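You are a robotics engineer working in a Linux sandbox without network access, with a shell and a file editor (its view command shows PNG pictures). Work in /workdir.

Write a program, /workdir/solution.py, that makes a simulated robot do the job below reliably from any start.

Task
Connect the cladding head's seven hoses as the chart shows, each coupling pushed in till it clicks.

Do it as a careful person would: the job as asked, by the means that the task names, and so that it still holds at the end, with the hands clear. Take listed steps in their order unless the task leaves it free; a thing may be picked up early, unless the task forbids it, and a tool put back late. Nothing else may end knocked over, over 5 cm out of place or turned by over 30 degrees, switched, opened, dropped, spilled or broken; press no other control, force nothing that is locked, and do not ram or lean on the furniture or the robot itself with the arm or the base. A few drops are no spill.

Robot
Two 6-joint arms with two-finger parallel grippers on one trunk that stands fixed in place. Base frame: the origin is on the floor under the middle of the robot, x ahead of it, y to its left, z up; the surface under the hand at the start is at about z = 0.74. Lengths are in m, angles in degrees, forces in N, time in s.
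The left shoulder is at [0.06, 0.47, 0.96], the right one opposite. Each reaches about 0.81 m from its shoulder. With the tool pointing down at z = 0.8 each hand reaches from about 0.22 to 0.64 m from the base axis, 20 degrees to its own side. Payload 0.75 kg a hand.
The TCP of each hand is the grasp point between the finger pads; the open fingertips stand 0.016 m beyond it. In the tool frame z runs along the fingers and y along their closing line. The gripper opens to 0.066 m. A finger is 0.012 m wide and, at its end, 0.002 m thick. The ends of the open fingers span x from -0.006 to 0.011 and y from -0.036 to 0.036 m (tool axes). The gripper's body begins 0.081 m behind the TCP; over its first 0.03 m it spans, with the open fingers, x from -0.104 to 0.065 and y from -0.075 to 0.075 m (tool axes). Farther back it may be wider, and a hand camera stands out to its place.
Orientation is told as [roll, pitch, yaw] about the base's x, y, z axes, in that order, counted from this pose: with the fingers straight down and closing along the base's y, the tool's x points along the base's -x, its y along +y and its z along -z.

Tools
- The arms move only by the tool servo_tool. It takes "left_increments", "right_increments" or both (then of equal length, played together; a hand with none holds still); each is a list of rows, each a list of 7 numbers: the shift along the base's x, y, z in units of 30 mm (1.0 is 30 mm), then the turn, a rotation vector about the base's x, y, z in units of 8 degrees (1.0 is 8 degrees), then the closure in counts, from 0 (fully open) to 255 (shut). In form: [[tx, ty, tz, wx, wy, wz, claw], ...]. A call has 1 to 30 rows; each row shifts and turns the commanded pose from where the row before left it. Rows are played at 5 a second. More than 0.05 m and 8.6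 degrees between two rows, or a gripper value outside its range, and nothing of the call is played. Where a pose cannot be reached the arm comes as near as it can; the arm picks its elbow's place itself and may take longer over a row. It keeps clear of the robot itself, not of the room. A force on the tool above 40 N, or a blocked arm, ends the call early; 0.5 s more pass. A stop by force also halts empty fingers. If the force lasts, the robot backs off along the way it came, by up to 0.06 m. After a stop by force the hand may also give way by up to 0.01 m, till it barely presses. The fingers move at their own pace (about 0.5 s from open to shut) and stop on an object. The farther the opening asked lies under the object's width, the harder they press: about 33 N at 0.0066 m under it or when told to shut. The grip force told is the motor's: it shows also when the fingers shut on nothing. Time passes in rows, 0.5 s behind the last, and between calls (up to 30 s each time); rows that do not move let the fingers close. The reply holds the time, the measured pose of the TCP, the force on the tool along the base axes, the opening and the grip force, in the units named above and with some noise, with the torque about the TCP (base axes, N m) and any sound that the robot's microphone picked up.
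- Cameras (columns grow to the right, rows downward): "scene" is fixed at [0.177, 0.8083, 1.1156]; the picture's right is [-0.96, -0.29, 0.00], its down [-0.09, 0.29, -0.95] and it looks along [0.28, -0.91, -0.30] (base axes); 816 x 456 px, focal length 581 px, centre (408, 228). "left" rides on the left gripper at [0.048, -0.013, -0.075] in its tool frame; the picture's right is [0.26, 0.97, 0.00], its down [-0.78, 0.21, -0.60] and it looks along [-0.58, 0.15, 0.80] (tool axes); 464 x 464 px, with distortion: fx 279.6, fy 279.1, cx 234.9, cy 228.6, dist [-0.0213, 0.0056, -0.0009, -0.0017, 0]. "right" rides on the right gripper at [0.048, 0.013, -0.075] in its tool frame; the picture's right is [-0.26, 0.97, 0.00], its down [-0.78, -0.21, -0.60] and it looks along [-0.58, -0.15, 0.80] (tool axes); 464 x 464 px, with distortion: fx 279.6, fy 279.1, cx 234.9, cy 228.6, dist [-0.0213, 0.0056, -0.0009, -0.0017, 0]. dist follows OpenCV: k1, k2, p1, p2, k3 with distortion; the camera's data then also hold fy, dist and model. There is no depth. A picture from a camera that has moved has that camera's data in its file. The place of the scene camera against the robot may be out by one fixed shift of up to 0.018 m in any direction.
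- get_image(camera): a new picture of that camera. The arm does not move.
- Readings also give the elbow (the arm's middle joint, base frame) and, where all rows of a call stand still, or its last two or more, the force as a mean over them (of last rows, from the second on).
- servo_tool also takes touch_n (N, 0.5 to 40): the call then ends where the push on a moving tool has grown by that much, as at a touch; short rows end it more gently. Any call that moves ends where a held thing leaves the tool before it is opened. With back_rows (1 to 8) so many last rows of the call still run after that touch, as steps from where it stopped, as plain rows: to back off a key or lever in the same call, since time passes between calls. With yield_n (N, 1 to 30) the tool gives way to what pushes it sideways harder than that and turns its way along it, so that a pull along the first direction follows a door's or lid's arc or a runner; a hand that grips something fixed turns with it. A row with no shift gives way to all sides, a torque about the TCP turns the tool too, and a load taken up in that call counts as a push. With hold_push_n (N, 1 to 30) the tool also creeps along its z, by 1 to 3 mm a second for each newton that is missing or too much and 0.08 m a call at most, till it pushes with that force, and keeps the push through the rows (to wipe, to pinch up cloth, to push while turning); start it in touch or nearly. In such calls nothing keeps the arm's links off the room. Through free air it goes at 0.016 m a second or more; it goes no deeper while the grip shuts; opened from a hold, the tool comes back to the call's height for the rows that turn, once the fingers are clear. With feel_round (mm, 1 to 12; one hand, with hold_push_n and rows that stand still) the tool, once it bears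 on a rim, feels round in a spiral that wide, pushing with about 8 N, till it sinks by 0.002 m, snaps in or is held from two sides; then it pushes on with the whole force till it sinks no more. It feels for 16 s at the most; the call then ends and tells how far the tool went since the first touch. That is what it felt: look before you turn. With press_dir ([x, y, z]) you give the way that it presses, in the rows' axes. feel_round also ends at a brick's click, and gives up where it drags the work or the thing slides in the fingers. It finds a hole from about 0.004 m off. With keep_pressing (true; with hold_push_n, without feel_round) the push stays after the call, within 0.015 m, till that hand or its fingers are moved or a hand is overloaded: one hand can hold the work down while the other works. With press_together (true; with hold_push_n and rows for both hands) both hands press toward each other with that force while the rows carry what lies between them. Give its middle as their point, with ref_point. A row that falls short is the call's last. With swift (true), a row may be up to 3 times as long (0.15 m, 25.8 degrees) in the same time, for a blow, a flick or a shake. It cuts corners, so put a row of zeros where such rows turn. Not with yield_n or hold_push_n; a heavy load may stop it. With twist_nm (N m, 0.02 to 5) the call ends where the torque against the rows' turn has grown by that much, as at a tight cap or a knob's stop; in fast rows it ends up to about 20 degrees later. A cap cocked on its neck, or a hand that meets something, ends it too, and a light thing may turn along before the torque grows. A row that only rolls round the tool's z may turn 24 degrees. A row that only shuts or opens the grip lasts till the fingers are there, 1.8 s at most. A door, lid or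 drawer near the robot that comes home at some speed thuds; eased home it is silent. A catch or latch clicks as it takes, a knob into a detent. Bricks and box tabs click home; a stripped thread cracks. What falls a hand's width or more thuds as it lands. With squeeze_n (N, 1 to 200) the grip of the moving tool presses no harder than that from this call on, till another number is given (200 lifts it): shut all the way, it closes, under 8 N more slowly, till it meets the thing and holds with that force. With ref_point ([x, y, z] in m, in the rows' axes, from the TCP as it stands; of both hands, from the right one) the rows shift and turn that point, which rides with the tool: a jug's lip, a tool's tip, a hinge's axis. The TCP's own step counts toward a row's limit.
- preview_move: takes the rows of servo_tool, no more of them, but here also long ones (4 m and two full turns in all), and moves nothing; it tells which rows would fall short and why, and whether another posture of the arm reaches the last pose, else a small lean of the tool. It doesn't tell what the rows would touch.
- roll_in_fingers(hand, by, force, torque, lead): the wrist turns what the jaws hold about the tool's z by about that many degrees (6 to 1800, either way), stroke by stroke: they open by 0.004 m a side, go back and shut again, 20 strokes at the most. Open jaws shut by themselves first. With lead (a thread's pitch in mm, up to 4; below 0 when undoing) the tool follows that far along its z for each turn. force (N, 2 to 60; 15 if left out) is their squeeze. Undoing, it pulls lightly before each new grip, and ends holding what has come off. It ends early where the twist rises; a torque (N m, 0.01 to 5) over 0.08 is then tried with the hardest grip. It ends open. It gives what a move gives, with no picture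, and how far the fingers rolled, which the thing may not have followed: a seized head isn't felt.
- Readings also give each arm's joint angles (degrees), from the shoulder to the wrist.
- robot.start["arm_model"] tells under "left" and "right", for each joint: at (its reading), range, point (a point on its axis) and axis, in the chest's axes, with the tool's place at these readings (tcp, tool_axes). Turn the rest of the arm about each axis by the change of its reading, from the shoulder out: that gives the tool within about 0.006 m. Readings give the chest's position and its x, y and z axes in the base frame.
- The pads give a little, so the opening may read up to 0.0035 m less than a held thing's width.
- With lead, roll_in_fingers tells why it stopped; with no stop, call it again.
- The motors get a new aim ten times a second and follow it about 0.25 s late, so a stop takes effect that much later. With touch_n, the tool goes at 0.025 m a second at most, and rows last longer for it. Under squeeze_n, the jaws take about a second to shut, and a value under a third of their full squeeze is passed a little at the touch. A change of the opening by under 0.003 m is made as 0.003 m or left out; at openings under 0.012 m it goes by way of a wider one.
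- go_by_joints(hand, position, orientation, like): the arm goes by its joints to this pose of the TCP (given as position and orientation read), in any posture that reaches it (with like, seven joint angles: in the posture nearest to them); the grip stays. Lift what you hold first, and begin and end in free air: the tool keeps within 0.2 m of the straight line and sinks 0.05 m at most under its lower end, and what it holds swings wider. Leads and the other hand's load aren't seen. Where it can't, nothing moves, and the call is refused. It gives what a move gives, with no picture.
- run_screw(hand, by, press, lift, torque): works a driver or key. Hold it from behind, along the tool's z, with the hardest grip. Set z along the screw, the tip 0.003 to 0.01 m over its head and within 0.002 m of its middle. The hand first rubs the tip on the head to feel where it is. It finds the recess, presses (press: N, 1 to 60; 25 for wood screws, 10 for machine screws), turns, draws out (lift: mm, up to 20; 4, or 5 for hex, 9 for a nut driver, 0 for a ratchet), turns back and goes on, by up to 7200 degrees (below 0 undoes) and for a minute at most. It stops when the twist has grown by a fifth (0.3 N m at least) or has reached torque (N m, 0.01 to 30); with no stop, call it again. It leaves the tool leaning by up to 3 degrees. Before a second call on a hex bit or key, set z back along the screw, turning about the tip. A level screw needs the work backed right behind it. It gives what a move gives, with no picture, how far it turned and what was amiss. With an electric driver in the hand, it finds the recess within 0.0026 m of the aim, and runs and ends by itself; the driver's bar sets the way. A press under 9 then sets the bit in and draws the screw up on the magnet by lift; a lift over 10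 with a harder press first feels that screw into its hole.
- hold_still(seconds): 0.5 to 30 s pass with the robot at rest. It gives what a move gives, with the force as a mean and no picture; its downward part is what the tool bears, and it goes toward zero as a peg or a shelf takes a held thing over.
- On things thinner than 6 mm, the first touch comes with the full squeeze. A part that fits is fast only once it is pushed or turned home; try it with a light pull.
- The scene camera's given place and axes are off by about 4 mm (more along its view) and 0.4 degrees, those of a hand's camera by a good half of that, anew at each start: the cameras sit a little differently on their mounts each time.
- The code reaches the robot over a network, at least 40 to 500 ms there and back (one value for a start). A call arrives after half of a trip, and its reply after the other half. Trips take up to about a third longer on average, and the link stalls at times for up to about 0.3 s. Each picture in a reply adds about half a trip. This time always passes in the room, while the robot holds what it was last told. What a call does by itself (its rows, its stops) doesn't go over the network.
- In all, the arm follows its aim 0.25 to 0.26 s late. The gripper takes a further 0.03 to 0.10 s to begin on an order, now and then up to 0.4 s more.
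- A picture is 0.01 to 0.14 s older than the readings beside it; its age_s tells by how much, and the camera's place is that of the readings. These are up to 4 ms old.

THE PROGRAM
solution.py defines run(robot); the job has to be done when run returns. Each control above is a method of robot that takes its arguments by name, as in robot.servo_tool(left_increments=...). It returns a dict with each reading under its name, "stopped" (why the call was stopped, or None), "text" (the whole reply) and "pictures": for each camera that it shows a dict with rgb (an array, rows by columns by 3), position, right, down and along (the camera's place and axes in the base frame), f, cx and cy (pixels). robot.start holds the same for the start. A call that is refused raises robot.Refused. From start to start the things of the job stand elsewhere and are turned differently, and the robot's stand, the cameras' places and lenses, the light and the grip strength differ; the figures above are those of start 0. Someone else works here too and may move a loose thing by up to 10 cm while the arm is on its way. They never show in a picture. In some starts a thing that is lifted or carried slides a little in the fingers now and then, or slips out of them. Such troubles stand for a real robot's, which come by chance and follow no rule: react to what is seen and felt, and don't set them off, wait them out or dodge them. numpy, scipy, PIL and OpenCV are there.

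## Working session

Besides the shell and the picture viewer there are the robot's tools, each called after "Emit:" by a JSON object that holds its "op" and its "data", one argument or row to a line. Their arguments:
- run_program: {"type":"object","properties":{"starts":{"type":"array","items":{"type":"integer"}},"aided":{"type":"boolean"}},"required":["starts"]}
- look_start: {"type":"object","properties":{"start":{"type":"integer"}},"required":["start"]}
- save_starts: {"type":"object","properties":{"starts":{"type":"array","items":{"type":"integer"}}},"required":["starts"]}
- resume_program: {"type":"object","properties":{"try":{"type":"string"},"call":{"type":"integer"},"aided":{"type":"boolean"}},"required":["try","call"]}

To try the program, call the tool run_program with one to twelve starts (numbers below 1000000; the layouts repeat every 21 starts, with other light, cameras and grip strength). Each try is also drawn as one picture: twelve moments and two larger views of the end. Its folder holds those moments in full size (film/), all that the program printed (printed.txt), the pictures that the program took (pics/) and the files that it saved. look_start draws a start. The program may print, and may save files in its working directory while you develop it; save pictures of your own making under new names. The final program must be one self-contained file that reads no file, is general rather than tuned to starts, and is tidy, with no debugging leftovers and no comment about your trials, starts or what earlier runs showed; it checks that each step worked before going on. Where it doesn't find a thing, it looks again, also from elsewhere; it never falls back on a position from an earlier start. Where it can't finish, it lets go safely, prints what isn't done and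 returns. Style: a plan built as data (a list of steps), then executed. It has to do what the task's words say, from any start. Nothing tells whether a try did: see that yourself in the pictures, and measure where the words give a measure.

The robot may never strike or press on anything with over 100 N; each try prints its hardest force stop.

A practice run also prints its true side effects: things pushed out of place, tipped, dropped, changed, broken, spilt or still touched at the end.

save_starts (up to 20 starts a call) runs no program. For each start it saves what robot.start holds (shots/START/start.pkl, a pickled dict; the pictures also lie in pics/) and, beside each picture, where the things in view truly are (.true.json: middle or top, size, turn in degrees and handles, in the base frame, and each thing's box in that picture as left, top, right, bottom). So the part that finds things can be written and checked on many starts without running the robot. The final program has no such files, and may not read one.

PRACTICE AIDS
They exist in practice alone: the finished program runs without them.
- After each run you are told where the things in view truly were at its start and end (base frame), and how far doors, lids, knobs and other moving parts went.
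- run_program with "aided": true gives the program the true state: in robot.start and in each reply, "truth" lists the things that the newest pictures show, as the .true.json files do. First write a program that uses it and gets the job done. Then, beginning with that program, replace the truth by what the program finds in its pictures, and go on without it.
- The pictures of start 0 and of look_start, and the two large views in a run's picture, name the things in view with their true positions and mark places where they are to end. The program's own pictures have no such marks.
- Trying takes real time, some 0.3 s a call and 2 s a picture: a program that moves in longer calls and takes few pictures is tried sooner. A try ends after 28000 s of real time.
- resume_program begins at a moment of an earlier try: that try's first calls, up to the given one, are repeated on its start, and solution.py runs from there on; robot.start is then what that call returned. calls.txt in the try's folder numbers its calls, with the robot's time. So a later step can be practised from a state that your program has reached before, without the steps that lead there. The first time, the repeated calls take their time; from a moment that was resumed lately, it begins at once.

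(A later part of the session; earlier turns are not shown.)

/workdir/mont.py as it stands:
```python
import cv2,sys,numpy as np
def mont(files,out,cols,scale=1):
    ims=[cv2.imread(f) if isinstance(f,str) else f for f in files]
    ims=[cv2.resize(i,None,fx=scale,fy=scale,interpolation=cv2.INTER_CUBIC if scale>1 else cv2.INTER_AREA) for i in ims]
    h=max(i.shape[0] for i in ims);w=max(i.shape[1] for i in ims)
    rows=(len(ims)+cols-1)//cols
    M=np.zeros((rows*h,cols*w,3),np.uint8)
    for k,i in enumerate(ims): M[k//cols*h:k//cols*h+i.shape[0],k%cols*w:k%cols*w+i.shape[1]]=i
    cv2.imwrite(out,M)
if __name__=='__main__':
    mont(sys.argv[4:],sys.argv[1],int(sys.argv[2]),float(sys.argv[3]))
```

View /workdir/tmp/c.png

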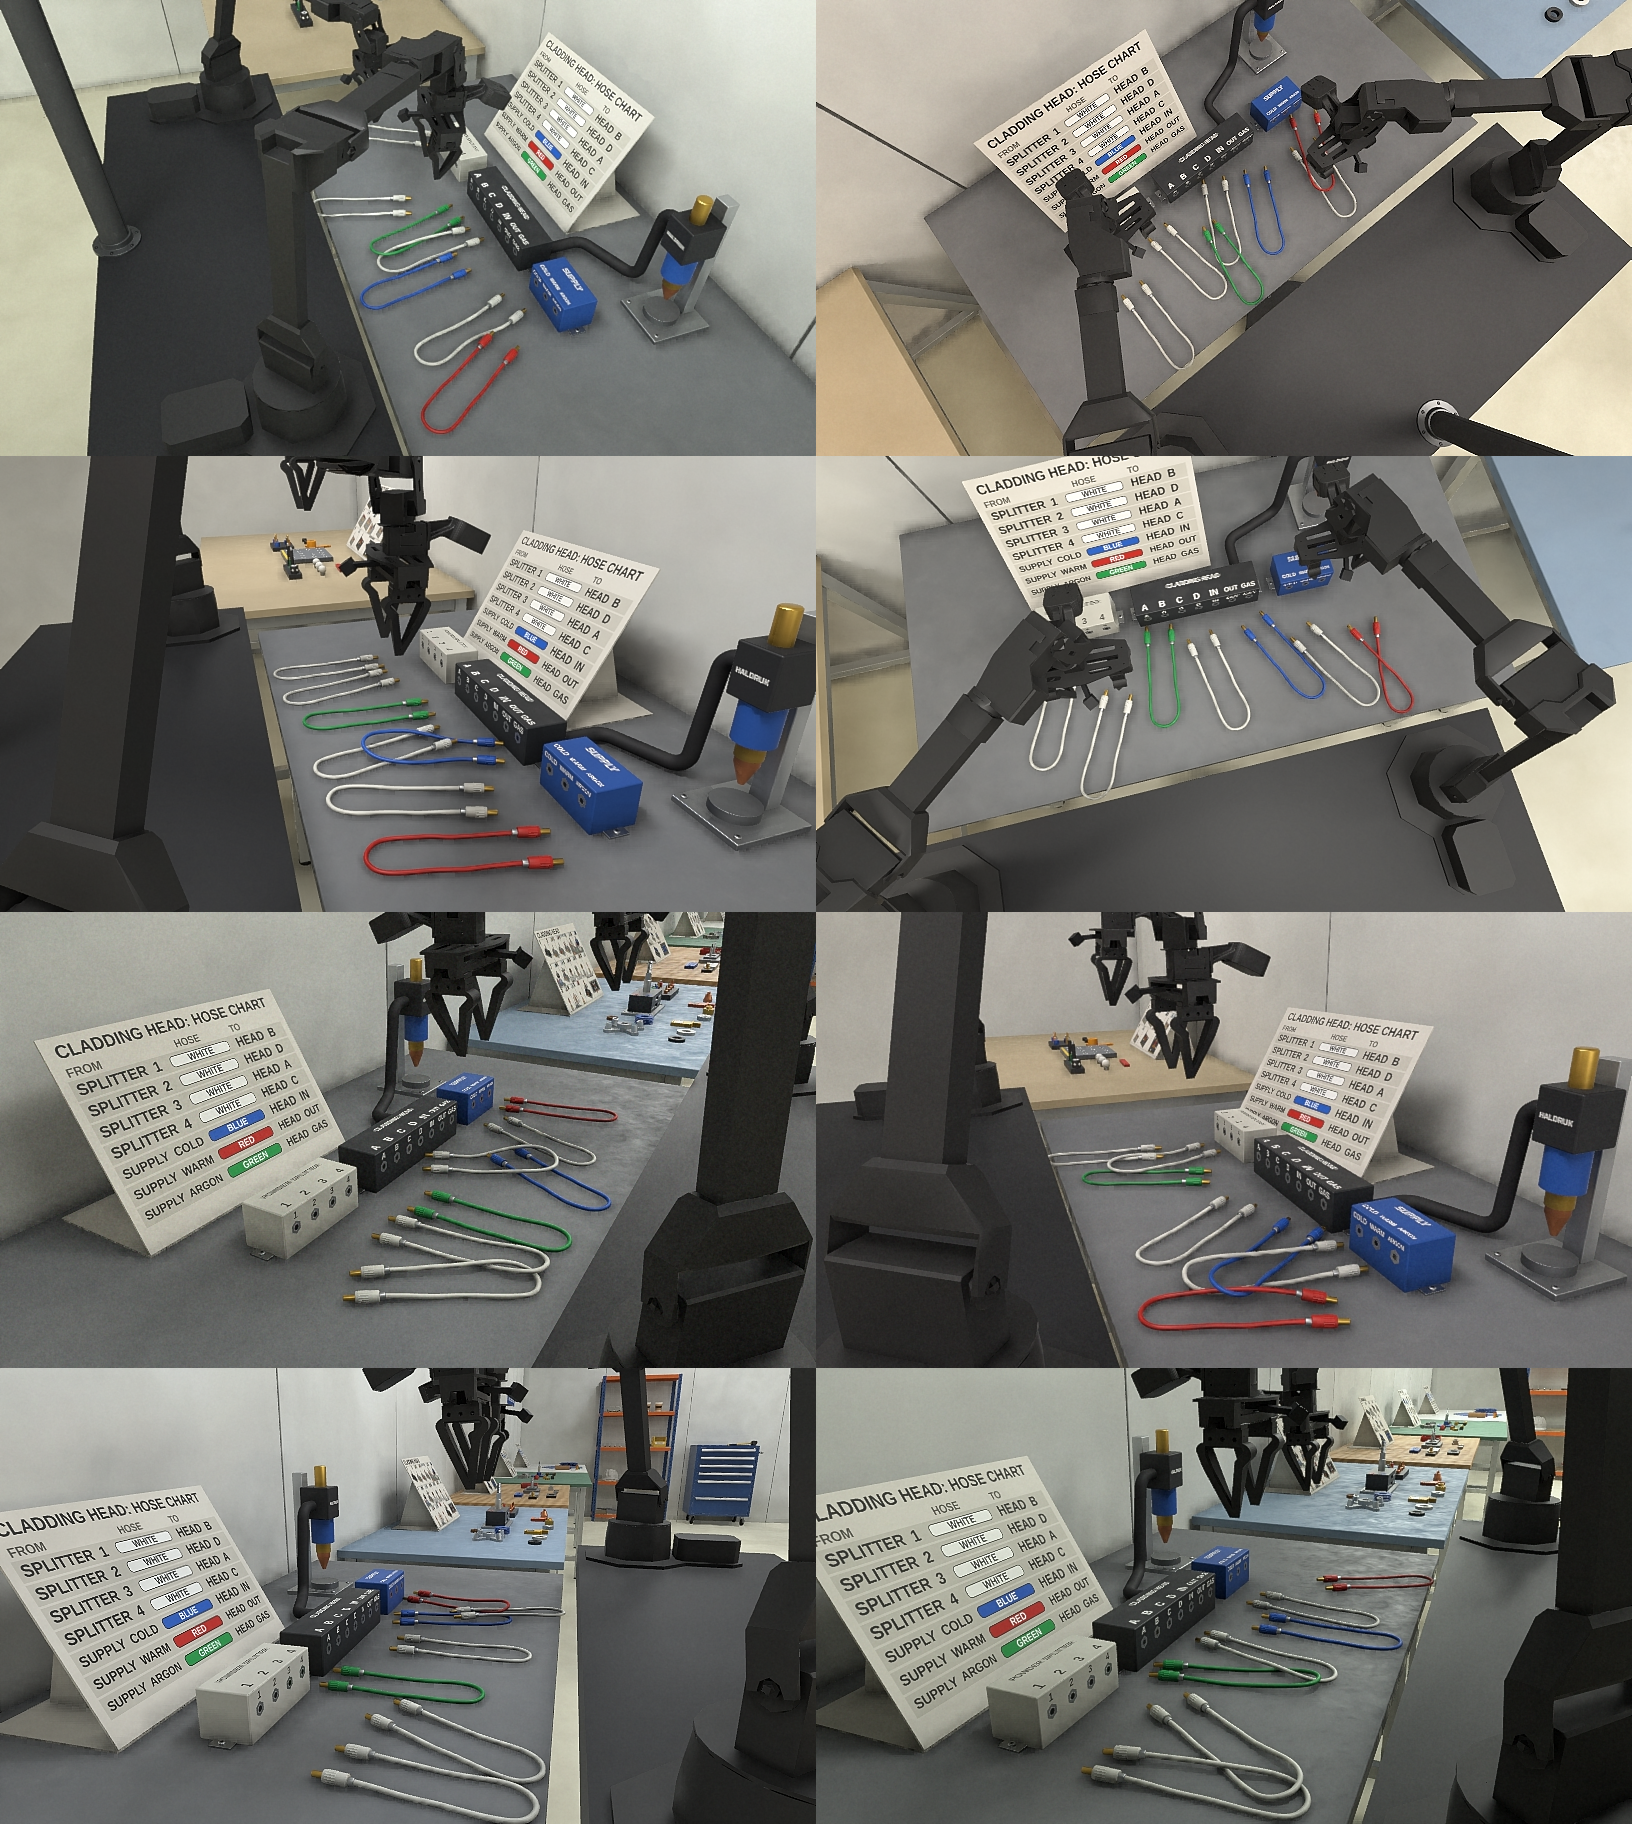

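View /workdir/tmp/d.png

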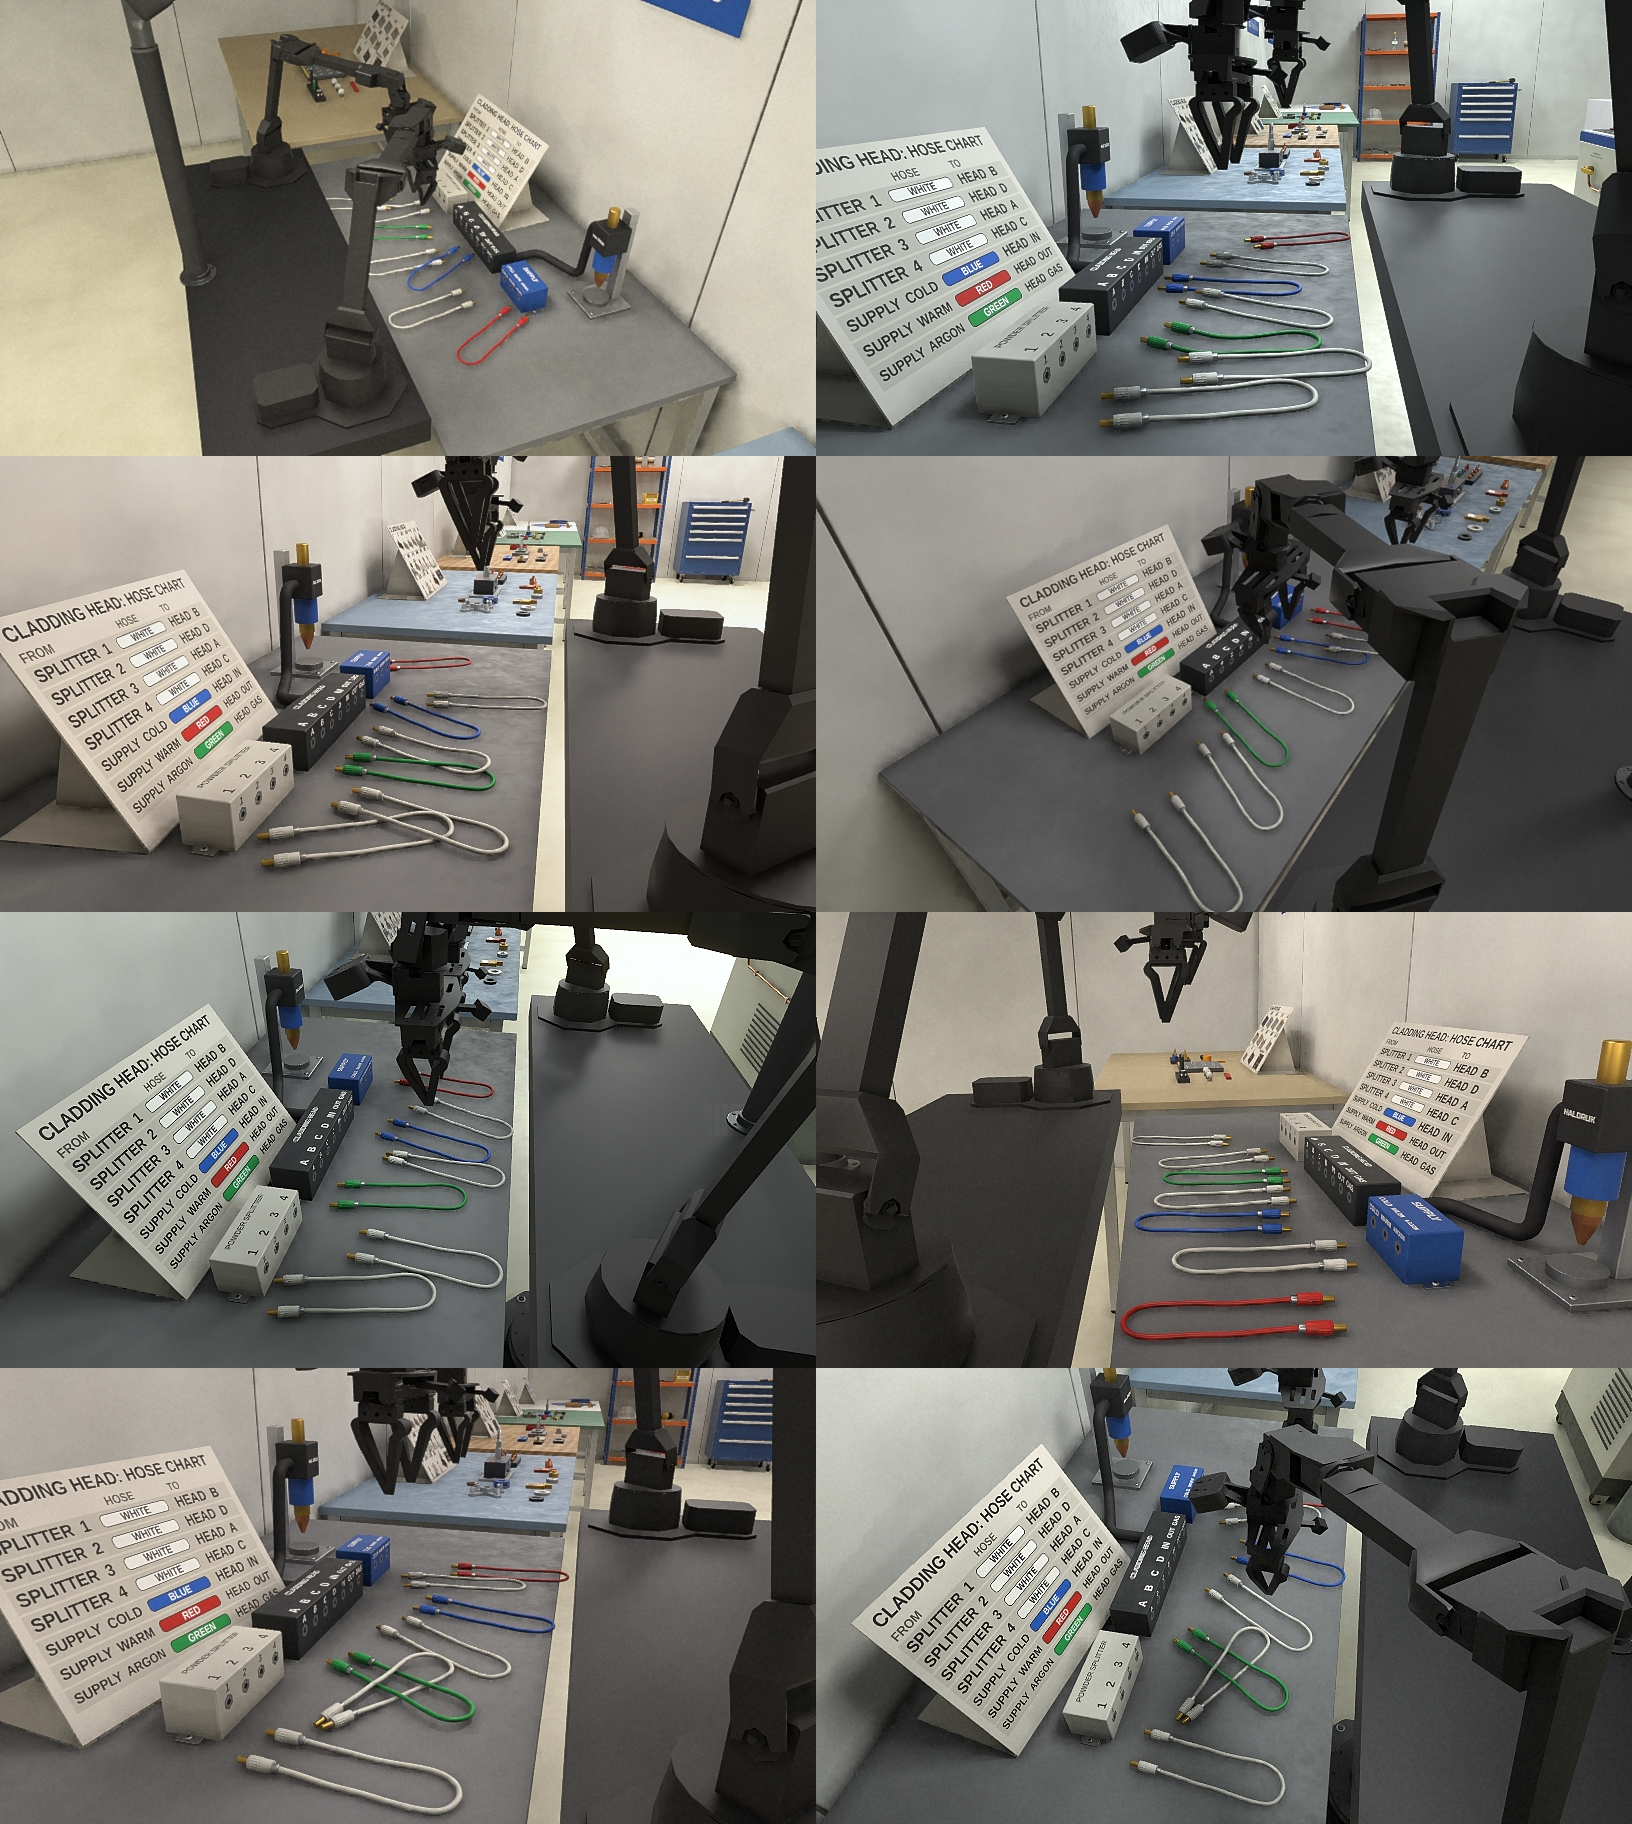

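```bash
cd /workdir; python3 - <<'E'
import json,glob,collections,pickle
import numpy as np
for s in range(21):
    d=json.load(open(f'shots/{s}/pics/000_scene.true.json'))
    p=pickle.load(open(f'shots/{s}/start.pkl','rb'))
    print(s,p['left_position'],p['right_position'],p['pictures']['left']['f'],p['pictures']['left']['rgb'].shape,p['chest position'])
    print('    ',' '.join(f"{t['name'][0]}({t['centre'][0]:.2f},{t['centre'][1]:.2f},{t['centre'][2]:.3f},{t['yaw']+90:.0f})" for t in d['things'] if 'coupling' in t['name']))
E
```

```text
0 [0.3224, 0.1452, 1.0532] [0.3217, -0.1447, 1.0599] 279.6 (464, 464, 3) [-0.0001, -0.0, 0.96]
     w(0.48,0.33,0.747,-5) w(0.47,0.27,0.747,-5) w(0.43,0.23,0.747,57) w(0.44,0.22,0.747,69) w(0.45,-0.03,0.747,-31) w(0.42,-0.08,0.747,-31) w(0.46,-0.25,0.747,20) w(0.48,-0.30,0.747,20) b(0.41,-0.14,0.747,-10) b(0.41,-0.19,0.747,-10)
1 [0.3624, 0.208, 1.0317] [0.387, -0.1537, 0.9765] 279.6 (464, 464, 3) [-0.0001, 0.0, 0.9601]
     w(0.39,0.39,0.749,228) w(0.41,0.35,0.747,192) w(0.50,0.24,0.747,-11) w(0.49,0.19,0.747,-12) w(0.42,0.05,0.747,1) w(0.42,-0.01,0.747,1) w(0.44,-0.21,0.747,-29) w(0.41,-0.26,0.747,-29) b(0.49,-0.05,0.747,-2) b(0.49,-0.10,0.747,-2)
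2 [0.416, 0.3091, 1.0161] [0.3447, -0.0727, 1.025] 279.6 (464, 464, 3) [0.0001, -0.0, 0.96]
     w(0.42,0.48,0.747,28) w(0.44,0.44,0.747,28) w(0.40,0.35,0.749,204) w(0.41,0.32,0.747,172) w(0.50,0.11,0.747,12) w(0.51,0.06,0.747,9) w(0.47,-0.09,0.747,32) w(0.50,-0.13,0.747,32) b(0.43,0.01,0.747,2) b(0.43,-0.02,0.747,12)
3 [0.4393, 0.3925, 1.0715] [0.2881, 0.0026, 1.0436] 279.6 (464, 464, 3) [-0.0001, -0.0, 0.96]
     w(0.47,0.45,0.747,33) w(0.50,0.40,0.747,33) w(0.42,0.36,0.747,28) w(0.43,0.34,0.747,44) w(0.42,0.11,0.747,8) w(0.43,0.10,0.747,22) w(0.49,-0.08,0.747,-27) w(0.46,-0.13,0.747,-28) b(0.40,-0.01,0.747,201) b(0.40,-0.04,0.747,169)
4 [0.3281, 0.13, 1.0368] [0.3889, -0.1496, 0.9767] 279.6 (464, 464, 3) [-0.0001, 0.0, 0.96]
     w(0.41,0.35,0.747,-15) w(0.40,0.30,0.747,-15) w(0.49,0.23,0.747,20) w(0.51,0.18,0.747,20) w(0.46,-0.05,0.747,196) w(0.45,-0.07,0.749,165) w(0.42,-0.18,0.747,-20) w(0.40,-0.23,0.747,-20) b(0.51,-0.13,0.747,-3) b(0.50,-0.19,0.747,-3)
5 [0.3465, 0.0611, 0.9755] [0.2908, -0.2008, 1.1033] 279.6 (464, 464, 3) [0.0, -0.0001, 0.9597]
     w(0.51,0.29,0.747,-1) w(0.51,0.23,0.747,-1) w(0.51,0.15,0.747,-9) w(0.50,0.10,0.747,-9) w(0.47,-0.06,0.747,25) w(0.49,-0.11,0.747,25) w(0.39,-0.28,0.747,18) w(0.40,-0.32,0.747,25) b(0.51,-0.19,0.747,-30) b(0.48,-0.24,0.747,-30)
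6 [0.3241, 0.1396, 1.0199] [0.3257, -0.1354, 1.006] 279.6 (464, 464, 3) [-0.0, 0.0001, 0.9599]
     w(0.39,0.23,0.747,12) w(0.40,0.17,0.747,10) w(0.46,0.23,0.747,-3) w(0.46,0.18,0.747,-3) w(0.46,-0.04,0.747,4) w(0.46,-0.09,0.747,4) w(0.42,-0.23,0.747,7) w(0.42,-0.28,0.747,7) b(0.52,-0.17,0.747,-12) b(0.50,-0.22,0.747,-11)
7 [0.3376, 0.1014, 0.9761] [0.3589, -0.213, 1.0433] 279.6 (464, 464, 3) [0.0, 0.0, 0.96]
     w(0.51,0.26,0.747,-33) w(0.39,0.06,0.747,-18) w(0.37,0.01,0.747,-18) w(0.48,-0.09,0.747,1) w(0.49,-0.13,0.747,7) w(0.47,-0.30,0.747,24) w(0.49,-0.35,0.747,24) b(0.42,-0.16,0.747,9) b(0.43,-0.21,0.747,9) r(0.41,-0.38,0.747,32)
8 [0.4342, 0.2704, 1.0202] [0.3248, -0.1367, 1.0205] 279.6 (464, 464, 3) [-0.0, -0.0001, 0.9601]
     w(0.41,0.37,0.747,0) w(0.41,0.31,0.747,0) w(0.48,0.23,0.747,8) w(0.49,0.18,0.747,8) w(0.52,0.04,0.747,-27) w(0.49,-0.01,0.747,-27) w(0.44,-0.20,0.747,-6) w(0.43,-0.27,0.747,-9) b(0.47,-0.06,0.747,-28) b(0.45,-0.11,0.747,-28)
9 [0.29, 0.203, 1.1059] [0.3404, -0.0903, 0.9762] 279.6 (464, 464, 3) [0.0002, -0.0001, 0.9599]
     w(0.43,0.41,0.747,-2) w(0.43,0.35,0.747,-2) w(0.42,0.32,0.747,11) w(0.43,0.27,0.747,11) w(0.44,0.06,0.747,10) w(0.45,0.00,0.747,10) w(0.45,-0.13,0.747,-21) w(0.43,-0.18,0.747,-21) b(0.52,-0.02,0.747,-25) b(0.50,-0.07,0.747,-25)
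10 [0.3402, 0.0928, 1.0347] [0.4556, -0.3302, 1.019] 279.6 (464, 464, 3) [0.0001, -0.0001, 0.9599]
     w(0.48,0.24,0.747,-23) w(0.46,0.19,0.747,-23) w(0.39,0.14,0.747,-25) w(0.37,0.10,0.747,-25) w(0.46,-0.06,0.747,10) w(0.47,-0.12,0.747,10) w(0.42,-0.29,0.747,29) w(0.45,-0.34,0.747,33) b(0.47,-0.20,0.747,26) b(0.49,-0.24,0.747,26)
11 [0.3572, 0.2167, 1.027] [0.2738, -0.0911, 1.0523] 279.6 (464, 464, 3) [-0.0, 0.0001, 0.96]
     w(0.41,0.36,0.747,35) w(0.43,0.32,0.747,37) w(0.45,0.24,0.747,7) w(0.46,0.20,0.747,7) w(0.50,0.03,0.747,26) w(0.52,-0.02,0.747,26) w(0.49,-0.18,0.747,-21) w(0.47,-0.23,0.747,-21) b(0.43,-0.06,0.747,-26) b(0.40,-0.11,0.747,-26)
12 [0.305, 0.1789, 1.0657] [0.334, -0.1125, 1.0015] 279.6 (464, 464, 3) [0.0, -0.0001, 0.96]
     w(0.40,0.32,0.747,-12) w(0.39,0.27,0.747,-12) w(0.48,0.30,0.747,17) w(0.50,0.25,0.747,17) w(0.43,0.02,0.747,34) w(0.46,-0.03,0.747,34) w(0.51,-0.18,0.747,-3) w(0.51,-0.24,0.747,-6) b(0.49,-0.09,0.747,37) b(0.52,-0.14,0.747,34)
13 [0.316, 0.1575, 1.0471] [0.332, -0.1165, 1.0384] 279.6 (464, 464, 3) [-0.0001, -0.0, 0.96]
     w(0.42,0.34,0.747,-4) w(0.42,0.28,0.747,-4) w(0.41,0.21,0.747,-25) w(0.39,0.16,0.747,-25) w(0.46,-0.04,0.747,3) w(0.46,-0.09,0.747,3) w(0.39,-0.25,0.747,19) w(0.40,-0.28,0.747,25) b(0.49,-0.18,0.747,15) b(0.51,-0.23,0.747,17)
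14 [0.3595, 0.2113, 1.0139] [0.3883, -0.1511, 0.9758] 279.6 (464, 464, 3) [-0.0001, 0.0001, 0.96]
     w(0.45,0.36,0.747,5) w(0.45,0.32,0.747,10) w(0.46,0.23,0.747,-29) w(0.43,0.19,0.747,-30) w(0.49,0.02,0.747,-18) w(0.49,-0.01,0.747,-10) w(0.47,-0.17,0.747,-6) w(0.47,-0.22,0.747,-6) b(0.42,-0.07,0.747,2) b(0.43,-0.12,0.747,2)
15 [0.3753, 0.1818, 0.9987] [0.3408, -0.0887, 1.0142] 279.6 (464, 464, 3) [0.0, 0.0001, 0.96]
     w(0.39,0.33,0.747,-21) w(0.36,0.28,0.747,-21) w(0.49,0.27,0.747,0) w(0.49,0.21,0.747,0) w(0.42,0.01,0.747,-4) w(0.42,-0.04,0.747,-4) w(0.42,-0.18,0.747,7) w(0.43,-0.23,0.747,7) b(0.49,-0.00,0.747,27) b(0.51,-0.05,0.747,27)
16 [0.3655, 0.2016, 0.9985] [0.3253, -0.135, 1.0492] 279.6 (464, 464, 3) [-0.0, -0.0002, 0.9601]
     w(0.45,0.34,0.747,19) w(0.47,0.29,0.747,19) w(0.39,0.25,0.747,17) w(0.41,0.20,0.747,17) w(0.45,0.02,0.747,-16) w(0.44,-0.03,0.747,-15) w(0.46,-0.18,0.747,-8) w(0.46,-0.24,0.747,-8) b(0.50,-0.04,0.747,4) b(0.51,-0.09,0.747,4)
17 [0.305, 0.1797, 1.0886] [0.3321, -0.1176, 1.0281] 279.6 (464, 464, 3) [-0.0001, 0.0, 0.9602]
     w(0.48,0.35,0.747,27) w(0.51,0.31,0.747,30) w(0.45,0.23,0.747,-15) w(0.43,0.18,0.747,-12) w(0.49,0.02,0.747,-22) w(0.47,-0.02,0.747,-21) w(0.41,-0.17,0.747,12) w(0.42,-0.22,0.747,12) b(0.51,-0.13,0.747,-30) b(0.49,-0.17,0.747,-30)
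18 [0.3613, 0.2083, 1.0286] [0.2677, -0.1078, 1.0773] 279.6 (464, 464, 3) [0.0001, -0.0001, 0.96]
     w(0.41,0.39,0.747,160) w(0.44,0.45,0.747,165) w(0.45,0.26,0.747,-25) w(0.43,0.21,0.747,-26) w(0.47,0.02,0.747,0) w(0.47,-0.03,0.747,0) w(0.39,-0.18,0.747,26) w(0.41,-0.23,0.747,21) b(0.49,-0.10,0.747,20) b(0.51,-0.15,0.747,20)
19 [0.3279, 0.3313, 1.0519] [0.3456, -0.0669, 0.9756] 279.6 (464, 464, 3) [0.0002, -0.0003, 0.96]
     w(0.50,0.46,0.747,14) w(0.52,0.41,0.747,14) w(0.42,0.35,0.747,-2) w(0.42,0.30,0.747,-5) w(0.43,0.10,0.747,-12) w(0.42,0.09,0.747,1) w(0.41,-0.08,0.747,-22) w(0.39,-0.13,0.747,-22) b(0.46,0.03,0.747,-15) b(0.44,-0.02,0.747,-15)
20 [0.3293, 0.2581, 1.1015] [0.283, -0.0569, 1.0556] 279.6 (464, 464, 3) [-0.0002, 0.0001, 0.9601]
     w(0.41,0.42,0.747,-15) w(0.40,0.37,0.747,-15) w(0.47,0.30,0.747,6) w(0.47,0.24,0.747,6) w(0.46,0.07,0.747,-3) w(0.46,0.01,0.747,-3) w(0.48,-0.15,0.747,-6) w(0.48,-0.21,0.747,-6) b(0.43,-0.04,0.747,-11) b(0.42,-0.09,0.747,-11)
```

```bash
cd /workdir; cat > solution.py <<'E'
import numpy as np, time, os, pickle
from scipy.spatial.transform import Rotation as Rot
R0=np.diag([-1.,1,-1])
def Rof(o): return Rot.from_euler('xyz',o,degrees=True).as_matrix()@R0
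def run(robot):
    print(os.getcwd(), os.listdir('.'), [a for a in dir(robot) if not a.startswith('_')])
    st={'r':robot.start}
    def move(h,p,o,claw,n=None,**kw):
        r=st['r']
        dp=np.array(p)-r[h+'_position']; dw=Rot.from_matrix(Rof(o)@Rof(r[h+'_orientation']).T).as_rotvec(degrees=True)
        n=n or int(max(2,np.ceil(np.linalg.norm(dp)/0.03),np.ceil(np.linalg.norm(dw)/7)))
        rows=[[*(dp/n/0.03),*(dw/n/8),claw]]*n
        t=time.time()
        r=robot.servo_tool(**{h+'_increments':[list(map(float,x)) for x in rows]},**kw); st['r']=r
        print('move',h,p,o,'->',r[h+'_position'],r[h+'_orientation'],r[h+'_force'],r[h+'_gripper_width'],r['stopped'],r['clock'],list(r['pictures']),round(time.time()-t,2))
        return r
    def pic(c):
        t=time.time()
        r=robot.get_image(camera=c); print('pic',round(time.time()-t,2),list(r.keys()))
        return r
    r=move('left',[0.38,0.17,0.90],[0,0,0],0); print(r['text'])
    r=pic('left'); print(r['text'])
    r=move('left',[0.38,0.17,0.90],[0,0,0],0)
    r=move('left',[0.42,0.16,0.82],[0,-30,0],0); pic('left')
    r=move('left',[0.47,0.16,0.79],[0,-30,0],0); pic('left')
    r=move('left',[0.47,0.16,0.79],[0,-30,0],200); pic('left');pic('scene')
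    r=move('left',[0.45,0.03,0.80],[0,-30,0],0); pic('left')
    r=move('left',[0.40,0.25,0.84],[0,-30,0],0); pic('left')
    P=np.array([0.478,0.326,0.757])
    r=move('left',P+[0,0,0.05],[0,-30,-5],100); pic('left')
    r=move('left',P+[0,0,0.02],[0,-30,-5],100); pic('left')
    r=move('left',P+[-0.005,0,0.0],[0,-30,-5],100,touch_n=5); pic('left');pic('scene')
    r=move('left',r['left_position'],[0,-30,-5],255); pic('left');pic('scene');print(r['text'])
    r=move('left',P+[-0.03,0,0.06],[0,-30,-5],255); pic('left');pic('scene')
    r=move('left',[0.46,0.16,0.78],[0,-30,0],255); pic('left');pic('scene')
    print(robot.preview_move(left_increments=[[0,-8,0,0,0,0,255]])['text'])
E
```

```text
(no output)
```

Emit:
{"op": "run_program", "data": {
  "starts": [0],
  "aided": true
}}

```text
start 0: the program ran to its end; ended at 25 s after 31 calls; force stops 0; side effects: hs white a is still touched; picture: runs/003_start0/film.png
truly, at the start (base frame, m): white hose middle [0.355, 0.31, 0.744]; white hose coupling middle [0.48, 0.326, 0.747], turned -95.0 degrees; white hose coupling middle [0.475, 0.272, 0.747], turned -95.0 degrees; white hose middle [0.382, 0.116, 0.748]; white hose coupling middle [0.43, 0.228, 0.747], turned -33.0 degrees; white hose coupling middle [0.443, 0.222, 0.747], turned -21.0 degrees; white hose middle [0.331, 0.006, 0.744]; white hose coupling middle [0.45, -0.034, 0.747], turned -121.0 degrees; white hose coupling middle [0.423, -0.081, 0.747], turned -121.0 degrees; white hose middle [0.352, -0.303, 0.744]; white hose coupling middle [0.462, -0.249, 0.747], turned -70.0 degrees; white hose coupling middle [0.48, -0.299, 0.747], turned -70.0 degrees; blue hose middle [0.29, -0.142, 0.744]; blue hose coupling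 middle [0.415, -0.136, 0.747], turned -100.0 degrees; blue hose coupling middle [0.406, -0.189, 0.747], turned -100.0 degrees; red hose middle [0.274, -0.379, 0.744]
truly, at the end (base frame, m): white hose middle [0.345, 0.187, 0.751]; white hose coupling middle [0.461, 0.152, 0.774], turned -95.0 degrees; white hose coupling middle [0.445, 0.262, 0.747], turned -50.0 degrees; white hose middle [0.383, 0.116, 0.748]; white hose coupling middle [0.43, 0.228, 0.747], turned -34.0 degrees; white hose coupling middle [0.443, 0.222, 0.747], turned -20.0 degrees; white hose middle [0.331, 0.006, 0.744]; white hose coupling middle [0.45, -0.034, 0.747], turned -121.0 degrees; white hose coupling middle [0.423, -0.081, 0.747], turned -121.0 degrees; white hose middle [0.352, -0.303, 0.744]; white hose coupling middle [0.462, -0.249, 0.747], turned -70.0 degrees; white hose coupling middle [0.48, -0.299, 0.747], turned -70.0 degrees; blue hose middle [0.29, -0.142, 0.744]; blue hose coupling middle [0.415, -0.136, 0.747], turned -100.0 degrees; blue hose coupling middle [0.406, -0.189, 0.747], turned -100.0 degrees; red hose middle [0.274, -0.379, 0.744]
2.8 [] 1.32
pic 0.44 ['stopped', 'text', 'taken', 'truth', 'pictures']
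move left [0.478 0.326 0.807] [0, -30, -5] -> [0.4743, 0.3286, 0.8123] [-0.4, -29.8, -5.1] [-2.7, -0.5, 1.1] 0.04 None 14.6 [] 0.95
pic 0.56 ['stopped', 'text', 'taken', 'truth', 'pictures']
move left [0.478 0.326 0.777] [0, -30, -5] -> [0.4794, 0.3256, 0.7769] [-0.9, -30.4, -4.0] [-1.2, 1.1, 0.9] 0.04 None 16.1 [] 0.77
pic 0.48 ['stopped', 'text', 'taken', 'truth', 'pictures']
move left [0.473 0.326 0.757] [0, -30, -5] -> [0.4778, 0.3233, 0.7602] [-0.1, -30.6, -5.3] [-0.4, 0.2, 0.4] 0.04 None 17.9 [] 1.24
pic 0.55 ['stopped', 'text', 'taken', 'truth', 'pictures']
pic 0.59 ['stopped', 'text', 'taken', 'truth', 'pictures']
move left [0.4778, 0.3233, 0.7602] [0, -30, -5] -> [0.4764, 0.3236, 0.7592] [0.2, -30.0, -5.5] [-0.1, -0.1, 4.8] 0.0126 None 19.7 [] 1.54
pic 0.54 ['stopped', 'text', 'taken', 'truth', 'pictures']
pic 0.62 ['stopped', 'text', 'taken', 'truth', 'pictures']
clock: 19.7
left_position: [0.4764, 0.3236, 0.7592]
left_orientation: [0.2, -30.0, -5.5]
left_force: [-0.1, -0.1, 4.8]
left_wrist_torque: [-0.06, -0.09, -0.11]
left_gripper_width: 0.0126
left_gripper_force: 33.0
left_joint angles: [23.5, 29.0, 0.0, 121.4, -84.4, 9.1, 100.0]
left_elbow: [0.2409, 0.3912, 1.1928]
right_position: [0.3214, -0.1449, 1.0595]
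right_orientation: [-0.8, 0.6, 0.2]
right_force: [-0.6, 0.3, 0.1]
right_wrist_torque: [0.02, 0.03, -0.01]
right_gripper_width: 0.0661
right_gripper_force: 0.1
right_joint angles: [51.2, 12.2, 0.0, 74.3, 0.0, 94.6, 50.9]
right_elbow: [0.1359, -0.3748, 1.241]
left joints allow a turn about the tool's z of: [280.0, -80.0]
chest position: [-0.0002, -0.0001, 0.96]
chest axes: [[1.0, 0.0, 0.0001], [0.0, 1.0, 0.0001], [-0.0001, -0.0001, 1.0]]
move left [0.448 0.326 0.817] [0, -30, -5] -> [0.4472, 0.3268, 0.8094] [0.6, -29.0, -5.2] [1.9, -0.9, -1.6] 0.0126 None 21.6 [] 1.99
pic 0.72 ['stopped', 'text', 'taken', 'truth', 'pictures']
pic 0.64 ['stopped', 'text', 'taken', 'truth', 'pictures']
move left [0.46, 0.16, 0.78] [0, -30, 0] -> [0.4572, 0.1635, 0.7839] [0.0, -30.4, -0.3] [-1.7, 2.4, 0.8] 0.0126 None 24.1 [] 3.16
pic 0.92 ['stopped', 'text', 'taken', 'truth', 'pictures']
pic 0.86 ['stopped', 'text', 'taken', 'truth', 'pictures']
left hand would fall short: row 1 (row 1: joint 2 at its end (1 is at the shoulder); short by 0.032 m and 0.0 degrees; no clear posture reaches the last pose from here; it does with the tool turned by [-26.0, 0.0, -16.0] degrees about the base axes)
```

```bash
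cd /workdir; ls runs/003_start0 runs/003_start0/pics runs/003_start0/film; head -c 3500 runs/003_start0/printed.txt; head -8 runs/003_start0/calls.txt; python3 mont.py tmp/a.png 4 1 runs/003_start0/pics/*left.png
```

```text
runs/003_start0:
calls.txt
film
film.png
pics
printed.txt
solution.py

runs/003_start0/film:
00_0s.png
01_5s.png
02_5s.png
03_8s.png
04_15s.png
05_18s.png
06_18s.png
07_20s.png
08_22s.png
09_25s.png
10_25s.png
11_25s.png

runs/003_start0/pics:
000_left.json
000_left.png
000_right.json
000_right.png
000_scene.json
000_scene.png
002_left.json
002_left.png
005_left.json
005_left.png
008_left.json
008_left.png
010_left.json
010_left.png
011_scene.json
011_scene.png
013_left.json
013_left.png
015_left.json
015_left.png
018_left.json
018_left.png
020_left.json
020_left.png
022_left.json
022_left.png
023_scene.json
023_scene.png
025_left.json
025_left.png
026_scene.json
026_scene.png
028_left.json
028_left.png
029_scene.json
029_scene.png
031_left.json
031_left.png
032_scene.json
032_scene.png
/workdir/runs/003_start0 ['.link', 'solution.py', 'printed.txt', 'pics'] ['Refused', 'start']
move left [0.38, 0.17, 0.9] [0, 0, 0] -> [0.3786, 0.1709, 0.9066] [-0.3, -0.4, -0.1] [0.9, 0.2, 0.9] 0.0661 None 1.9 [] 1.15
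clock: 1.9
left_position: [0.3786, 0.1709, 0.9066]
left_orientation: [-0.3, -0.4, -0.1]
left_force: [0.9, 0.2, 0.9]
left_wrist_torque: [0.08, 0.03, -0.02]
left_gripper_width: 0.0661
left_gripper_force: 0.0
left_joint angles: [43.2, 20.0, 0.0, 92.6, 0.0, 67.0, 43.1]
left_elbow: [0.1761, 0.362, 1.222]
right_position: [0.3217, -0.1448, 1.0598]
right_orientation: [-0.7, 0.6, 0.2]
right_force: [-0.3, 0.1, 0.9]
right_wrist_torque: [0.02, 0.05, 0.05]
right_gripper_width: 0.0661
right_gripper_force: 0.0
right_joint angles: [51.2, 12.2, 0.0, 74.2, 0.0, 94.6, 50.9]
right_elbow: [0.1359, -0.3748, 1.241]
left joints allow a turn about the tool's z of: [210.0, -130.0]
chest position: [-0.0001, -0.0, 0.96]
chest axes: [[1.0, 0.0, 0.0], [0.0, 1.0, 0.0], [0.0, 0.0, 1.0]]
pic 0.54 ['stopped', 'text', 'taken', 'truth', 'pictures']
taken
move left [0.38, 0.17, 0.9] [0, 0, 0] -> [0.3793, 0.1695, 0.8988] [-0.2, -0.1, -0.2] [-0.6, 0.0, 1.1] 0.0661 None 3.3 [] 0.87
move left [0.42, 0.16, 0.82] [0, -30, 0] -> [0.4212, 0.1614, 0.8203] [-0.3, -29.7, 1.0] [-0.1, -1.1, 1.4] 0.0661 None 5.0 [] 1.1
pic 0.51 ['stopped', 'text', 'taken', 'truth', 'pictures']
move left [0.47, 0.16, 0.79] [0, -30, 0] -> [0.4661, 0.1634, 0.785] [0.7, -29.6, -1.0] [-2.4, 1.9, 1.2] 0.0661 None 6.4 [] 0.84
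pic 0.5 ['stopped', 'text', 'taken', 'truth', 'pictures']
move left [0.47, 0.16, 0.79] [0, -30, 0] -> [0.4711, 0.1593, 0.789] [-0.2, -30.2, 0.0] [-1.6, 1.4, 0.6] 0.0143 None 7.8 [] 0.81
pic 0.48 ['stopped', 'text', 'taken', 'truth', 'pictures']
pic 0.58 ['stopped', 'text', 'taken', 'truth', 'pictures']
move left [0.45, 0.03, 0.8] [0, -30, 0] -> [0.4497, 0.0294, 0.7978] [0.1, -30.3, -0.2] [-1.6, 3.2, 0.8] 0.0661 None 10.1 [] 1.07
pic 0.49 ['stopped', 'text', 'taken', 'truth', 'pictures']
move left [0.4, 0.25, 0.84] [0, -30, 0] -> [0.4015, 0.247, 0.8398] [0.3, -29.4, 0.2] [1.3, -1.9, -0.8] 0.0661 None 12.8 [] 1.32
pic 0.44 ['stopped', 'text', 'taken', 'truth', 'pictures']
move left [0.478 0.326 0.807] [0, -30, -5] -> [0.4743, 0.3286, 0.8123] [-0.4, -29.8, -5.1] [-2.7, -0.5, 1.1] 0.04 None 14.6 [] 0.95
pic 0.56 ['stopped', 'text', 'taken', 'truth', 'pictures']
move left [0.478 0.326 0.777] [0, -30, -5] -> [0.4794, 0.3256, 0.7769] [-0.9, -30.4, -4.0] [-1.2, 1.1, 0.9] 0.04 None 16.1 [] 0.77
pic 0.48 ['stopped', 'text', 'taken', 'truth', 'pictures']
move left [0.473 0.326 0.757] [0, -30, -5] -> [0.4778, 0.3233, 0.7602] [-0.1, -30.6, -5.3] [-0.4, 0.2, 0.4] 0.04 None 17.9 [] 1.24
pic 0.55 ['stopped', 'text', 'taken', 'truth', 'pictures']
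pic 0.59 ['stopped', 'text', 'taken', 'truth', 'pictures']
move left [0.4778, 0.3233, 0.7602] [0, -30, -5] -> [0.4764, 0.3236, 0.7592] [0.2, -30.0, -5.5] [-0.1, -0.1, 4.8] 0.0126 None 19.7 [] 1.54
pic 0.54 ['stopped', 'text', 'taken', 'truth', 'pictures']
pic 0.62 ['stopped', 'text', 'taken', 'truth', 'pictures']
clock: 19.7
left_position: [0.4764, 0.3236, 0.7592]
left_orientation: [0.2, -30.0, -5.5]
left_force: [-0.1, -0.1, 4.8]
left_wrist_torque: [-0.06, -0.09, -0.11]
left_gripper_width: 0.0126
left_gripper_force: 33.0
left_joint angles: [23.5, 29.0, 0.0, 121.4, -84.4, 9.1, 100.0]
left_elbow: [0.2409, 0.3912, 1.1928]
right_position: [0.3214, -0.1449, 1.0595]
right_orientation: [-0.8, 0.6, 0.2]
right_force: [-0.6, 0.3, 0.1]
right_wrist_torque: [0.1 1.9 s servo_tool
2 2.1 s get_image
3 3.3 s servo_tool
4 5.0 s servo_tool
5 5.2 s get_image
6 6.4 s servo_tool
7 6.6 s get_image
8 7.8 s servo_tool
```

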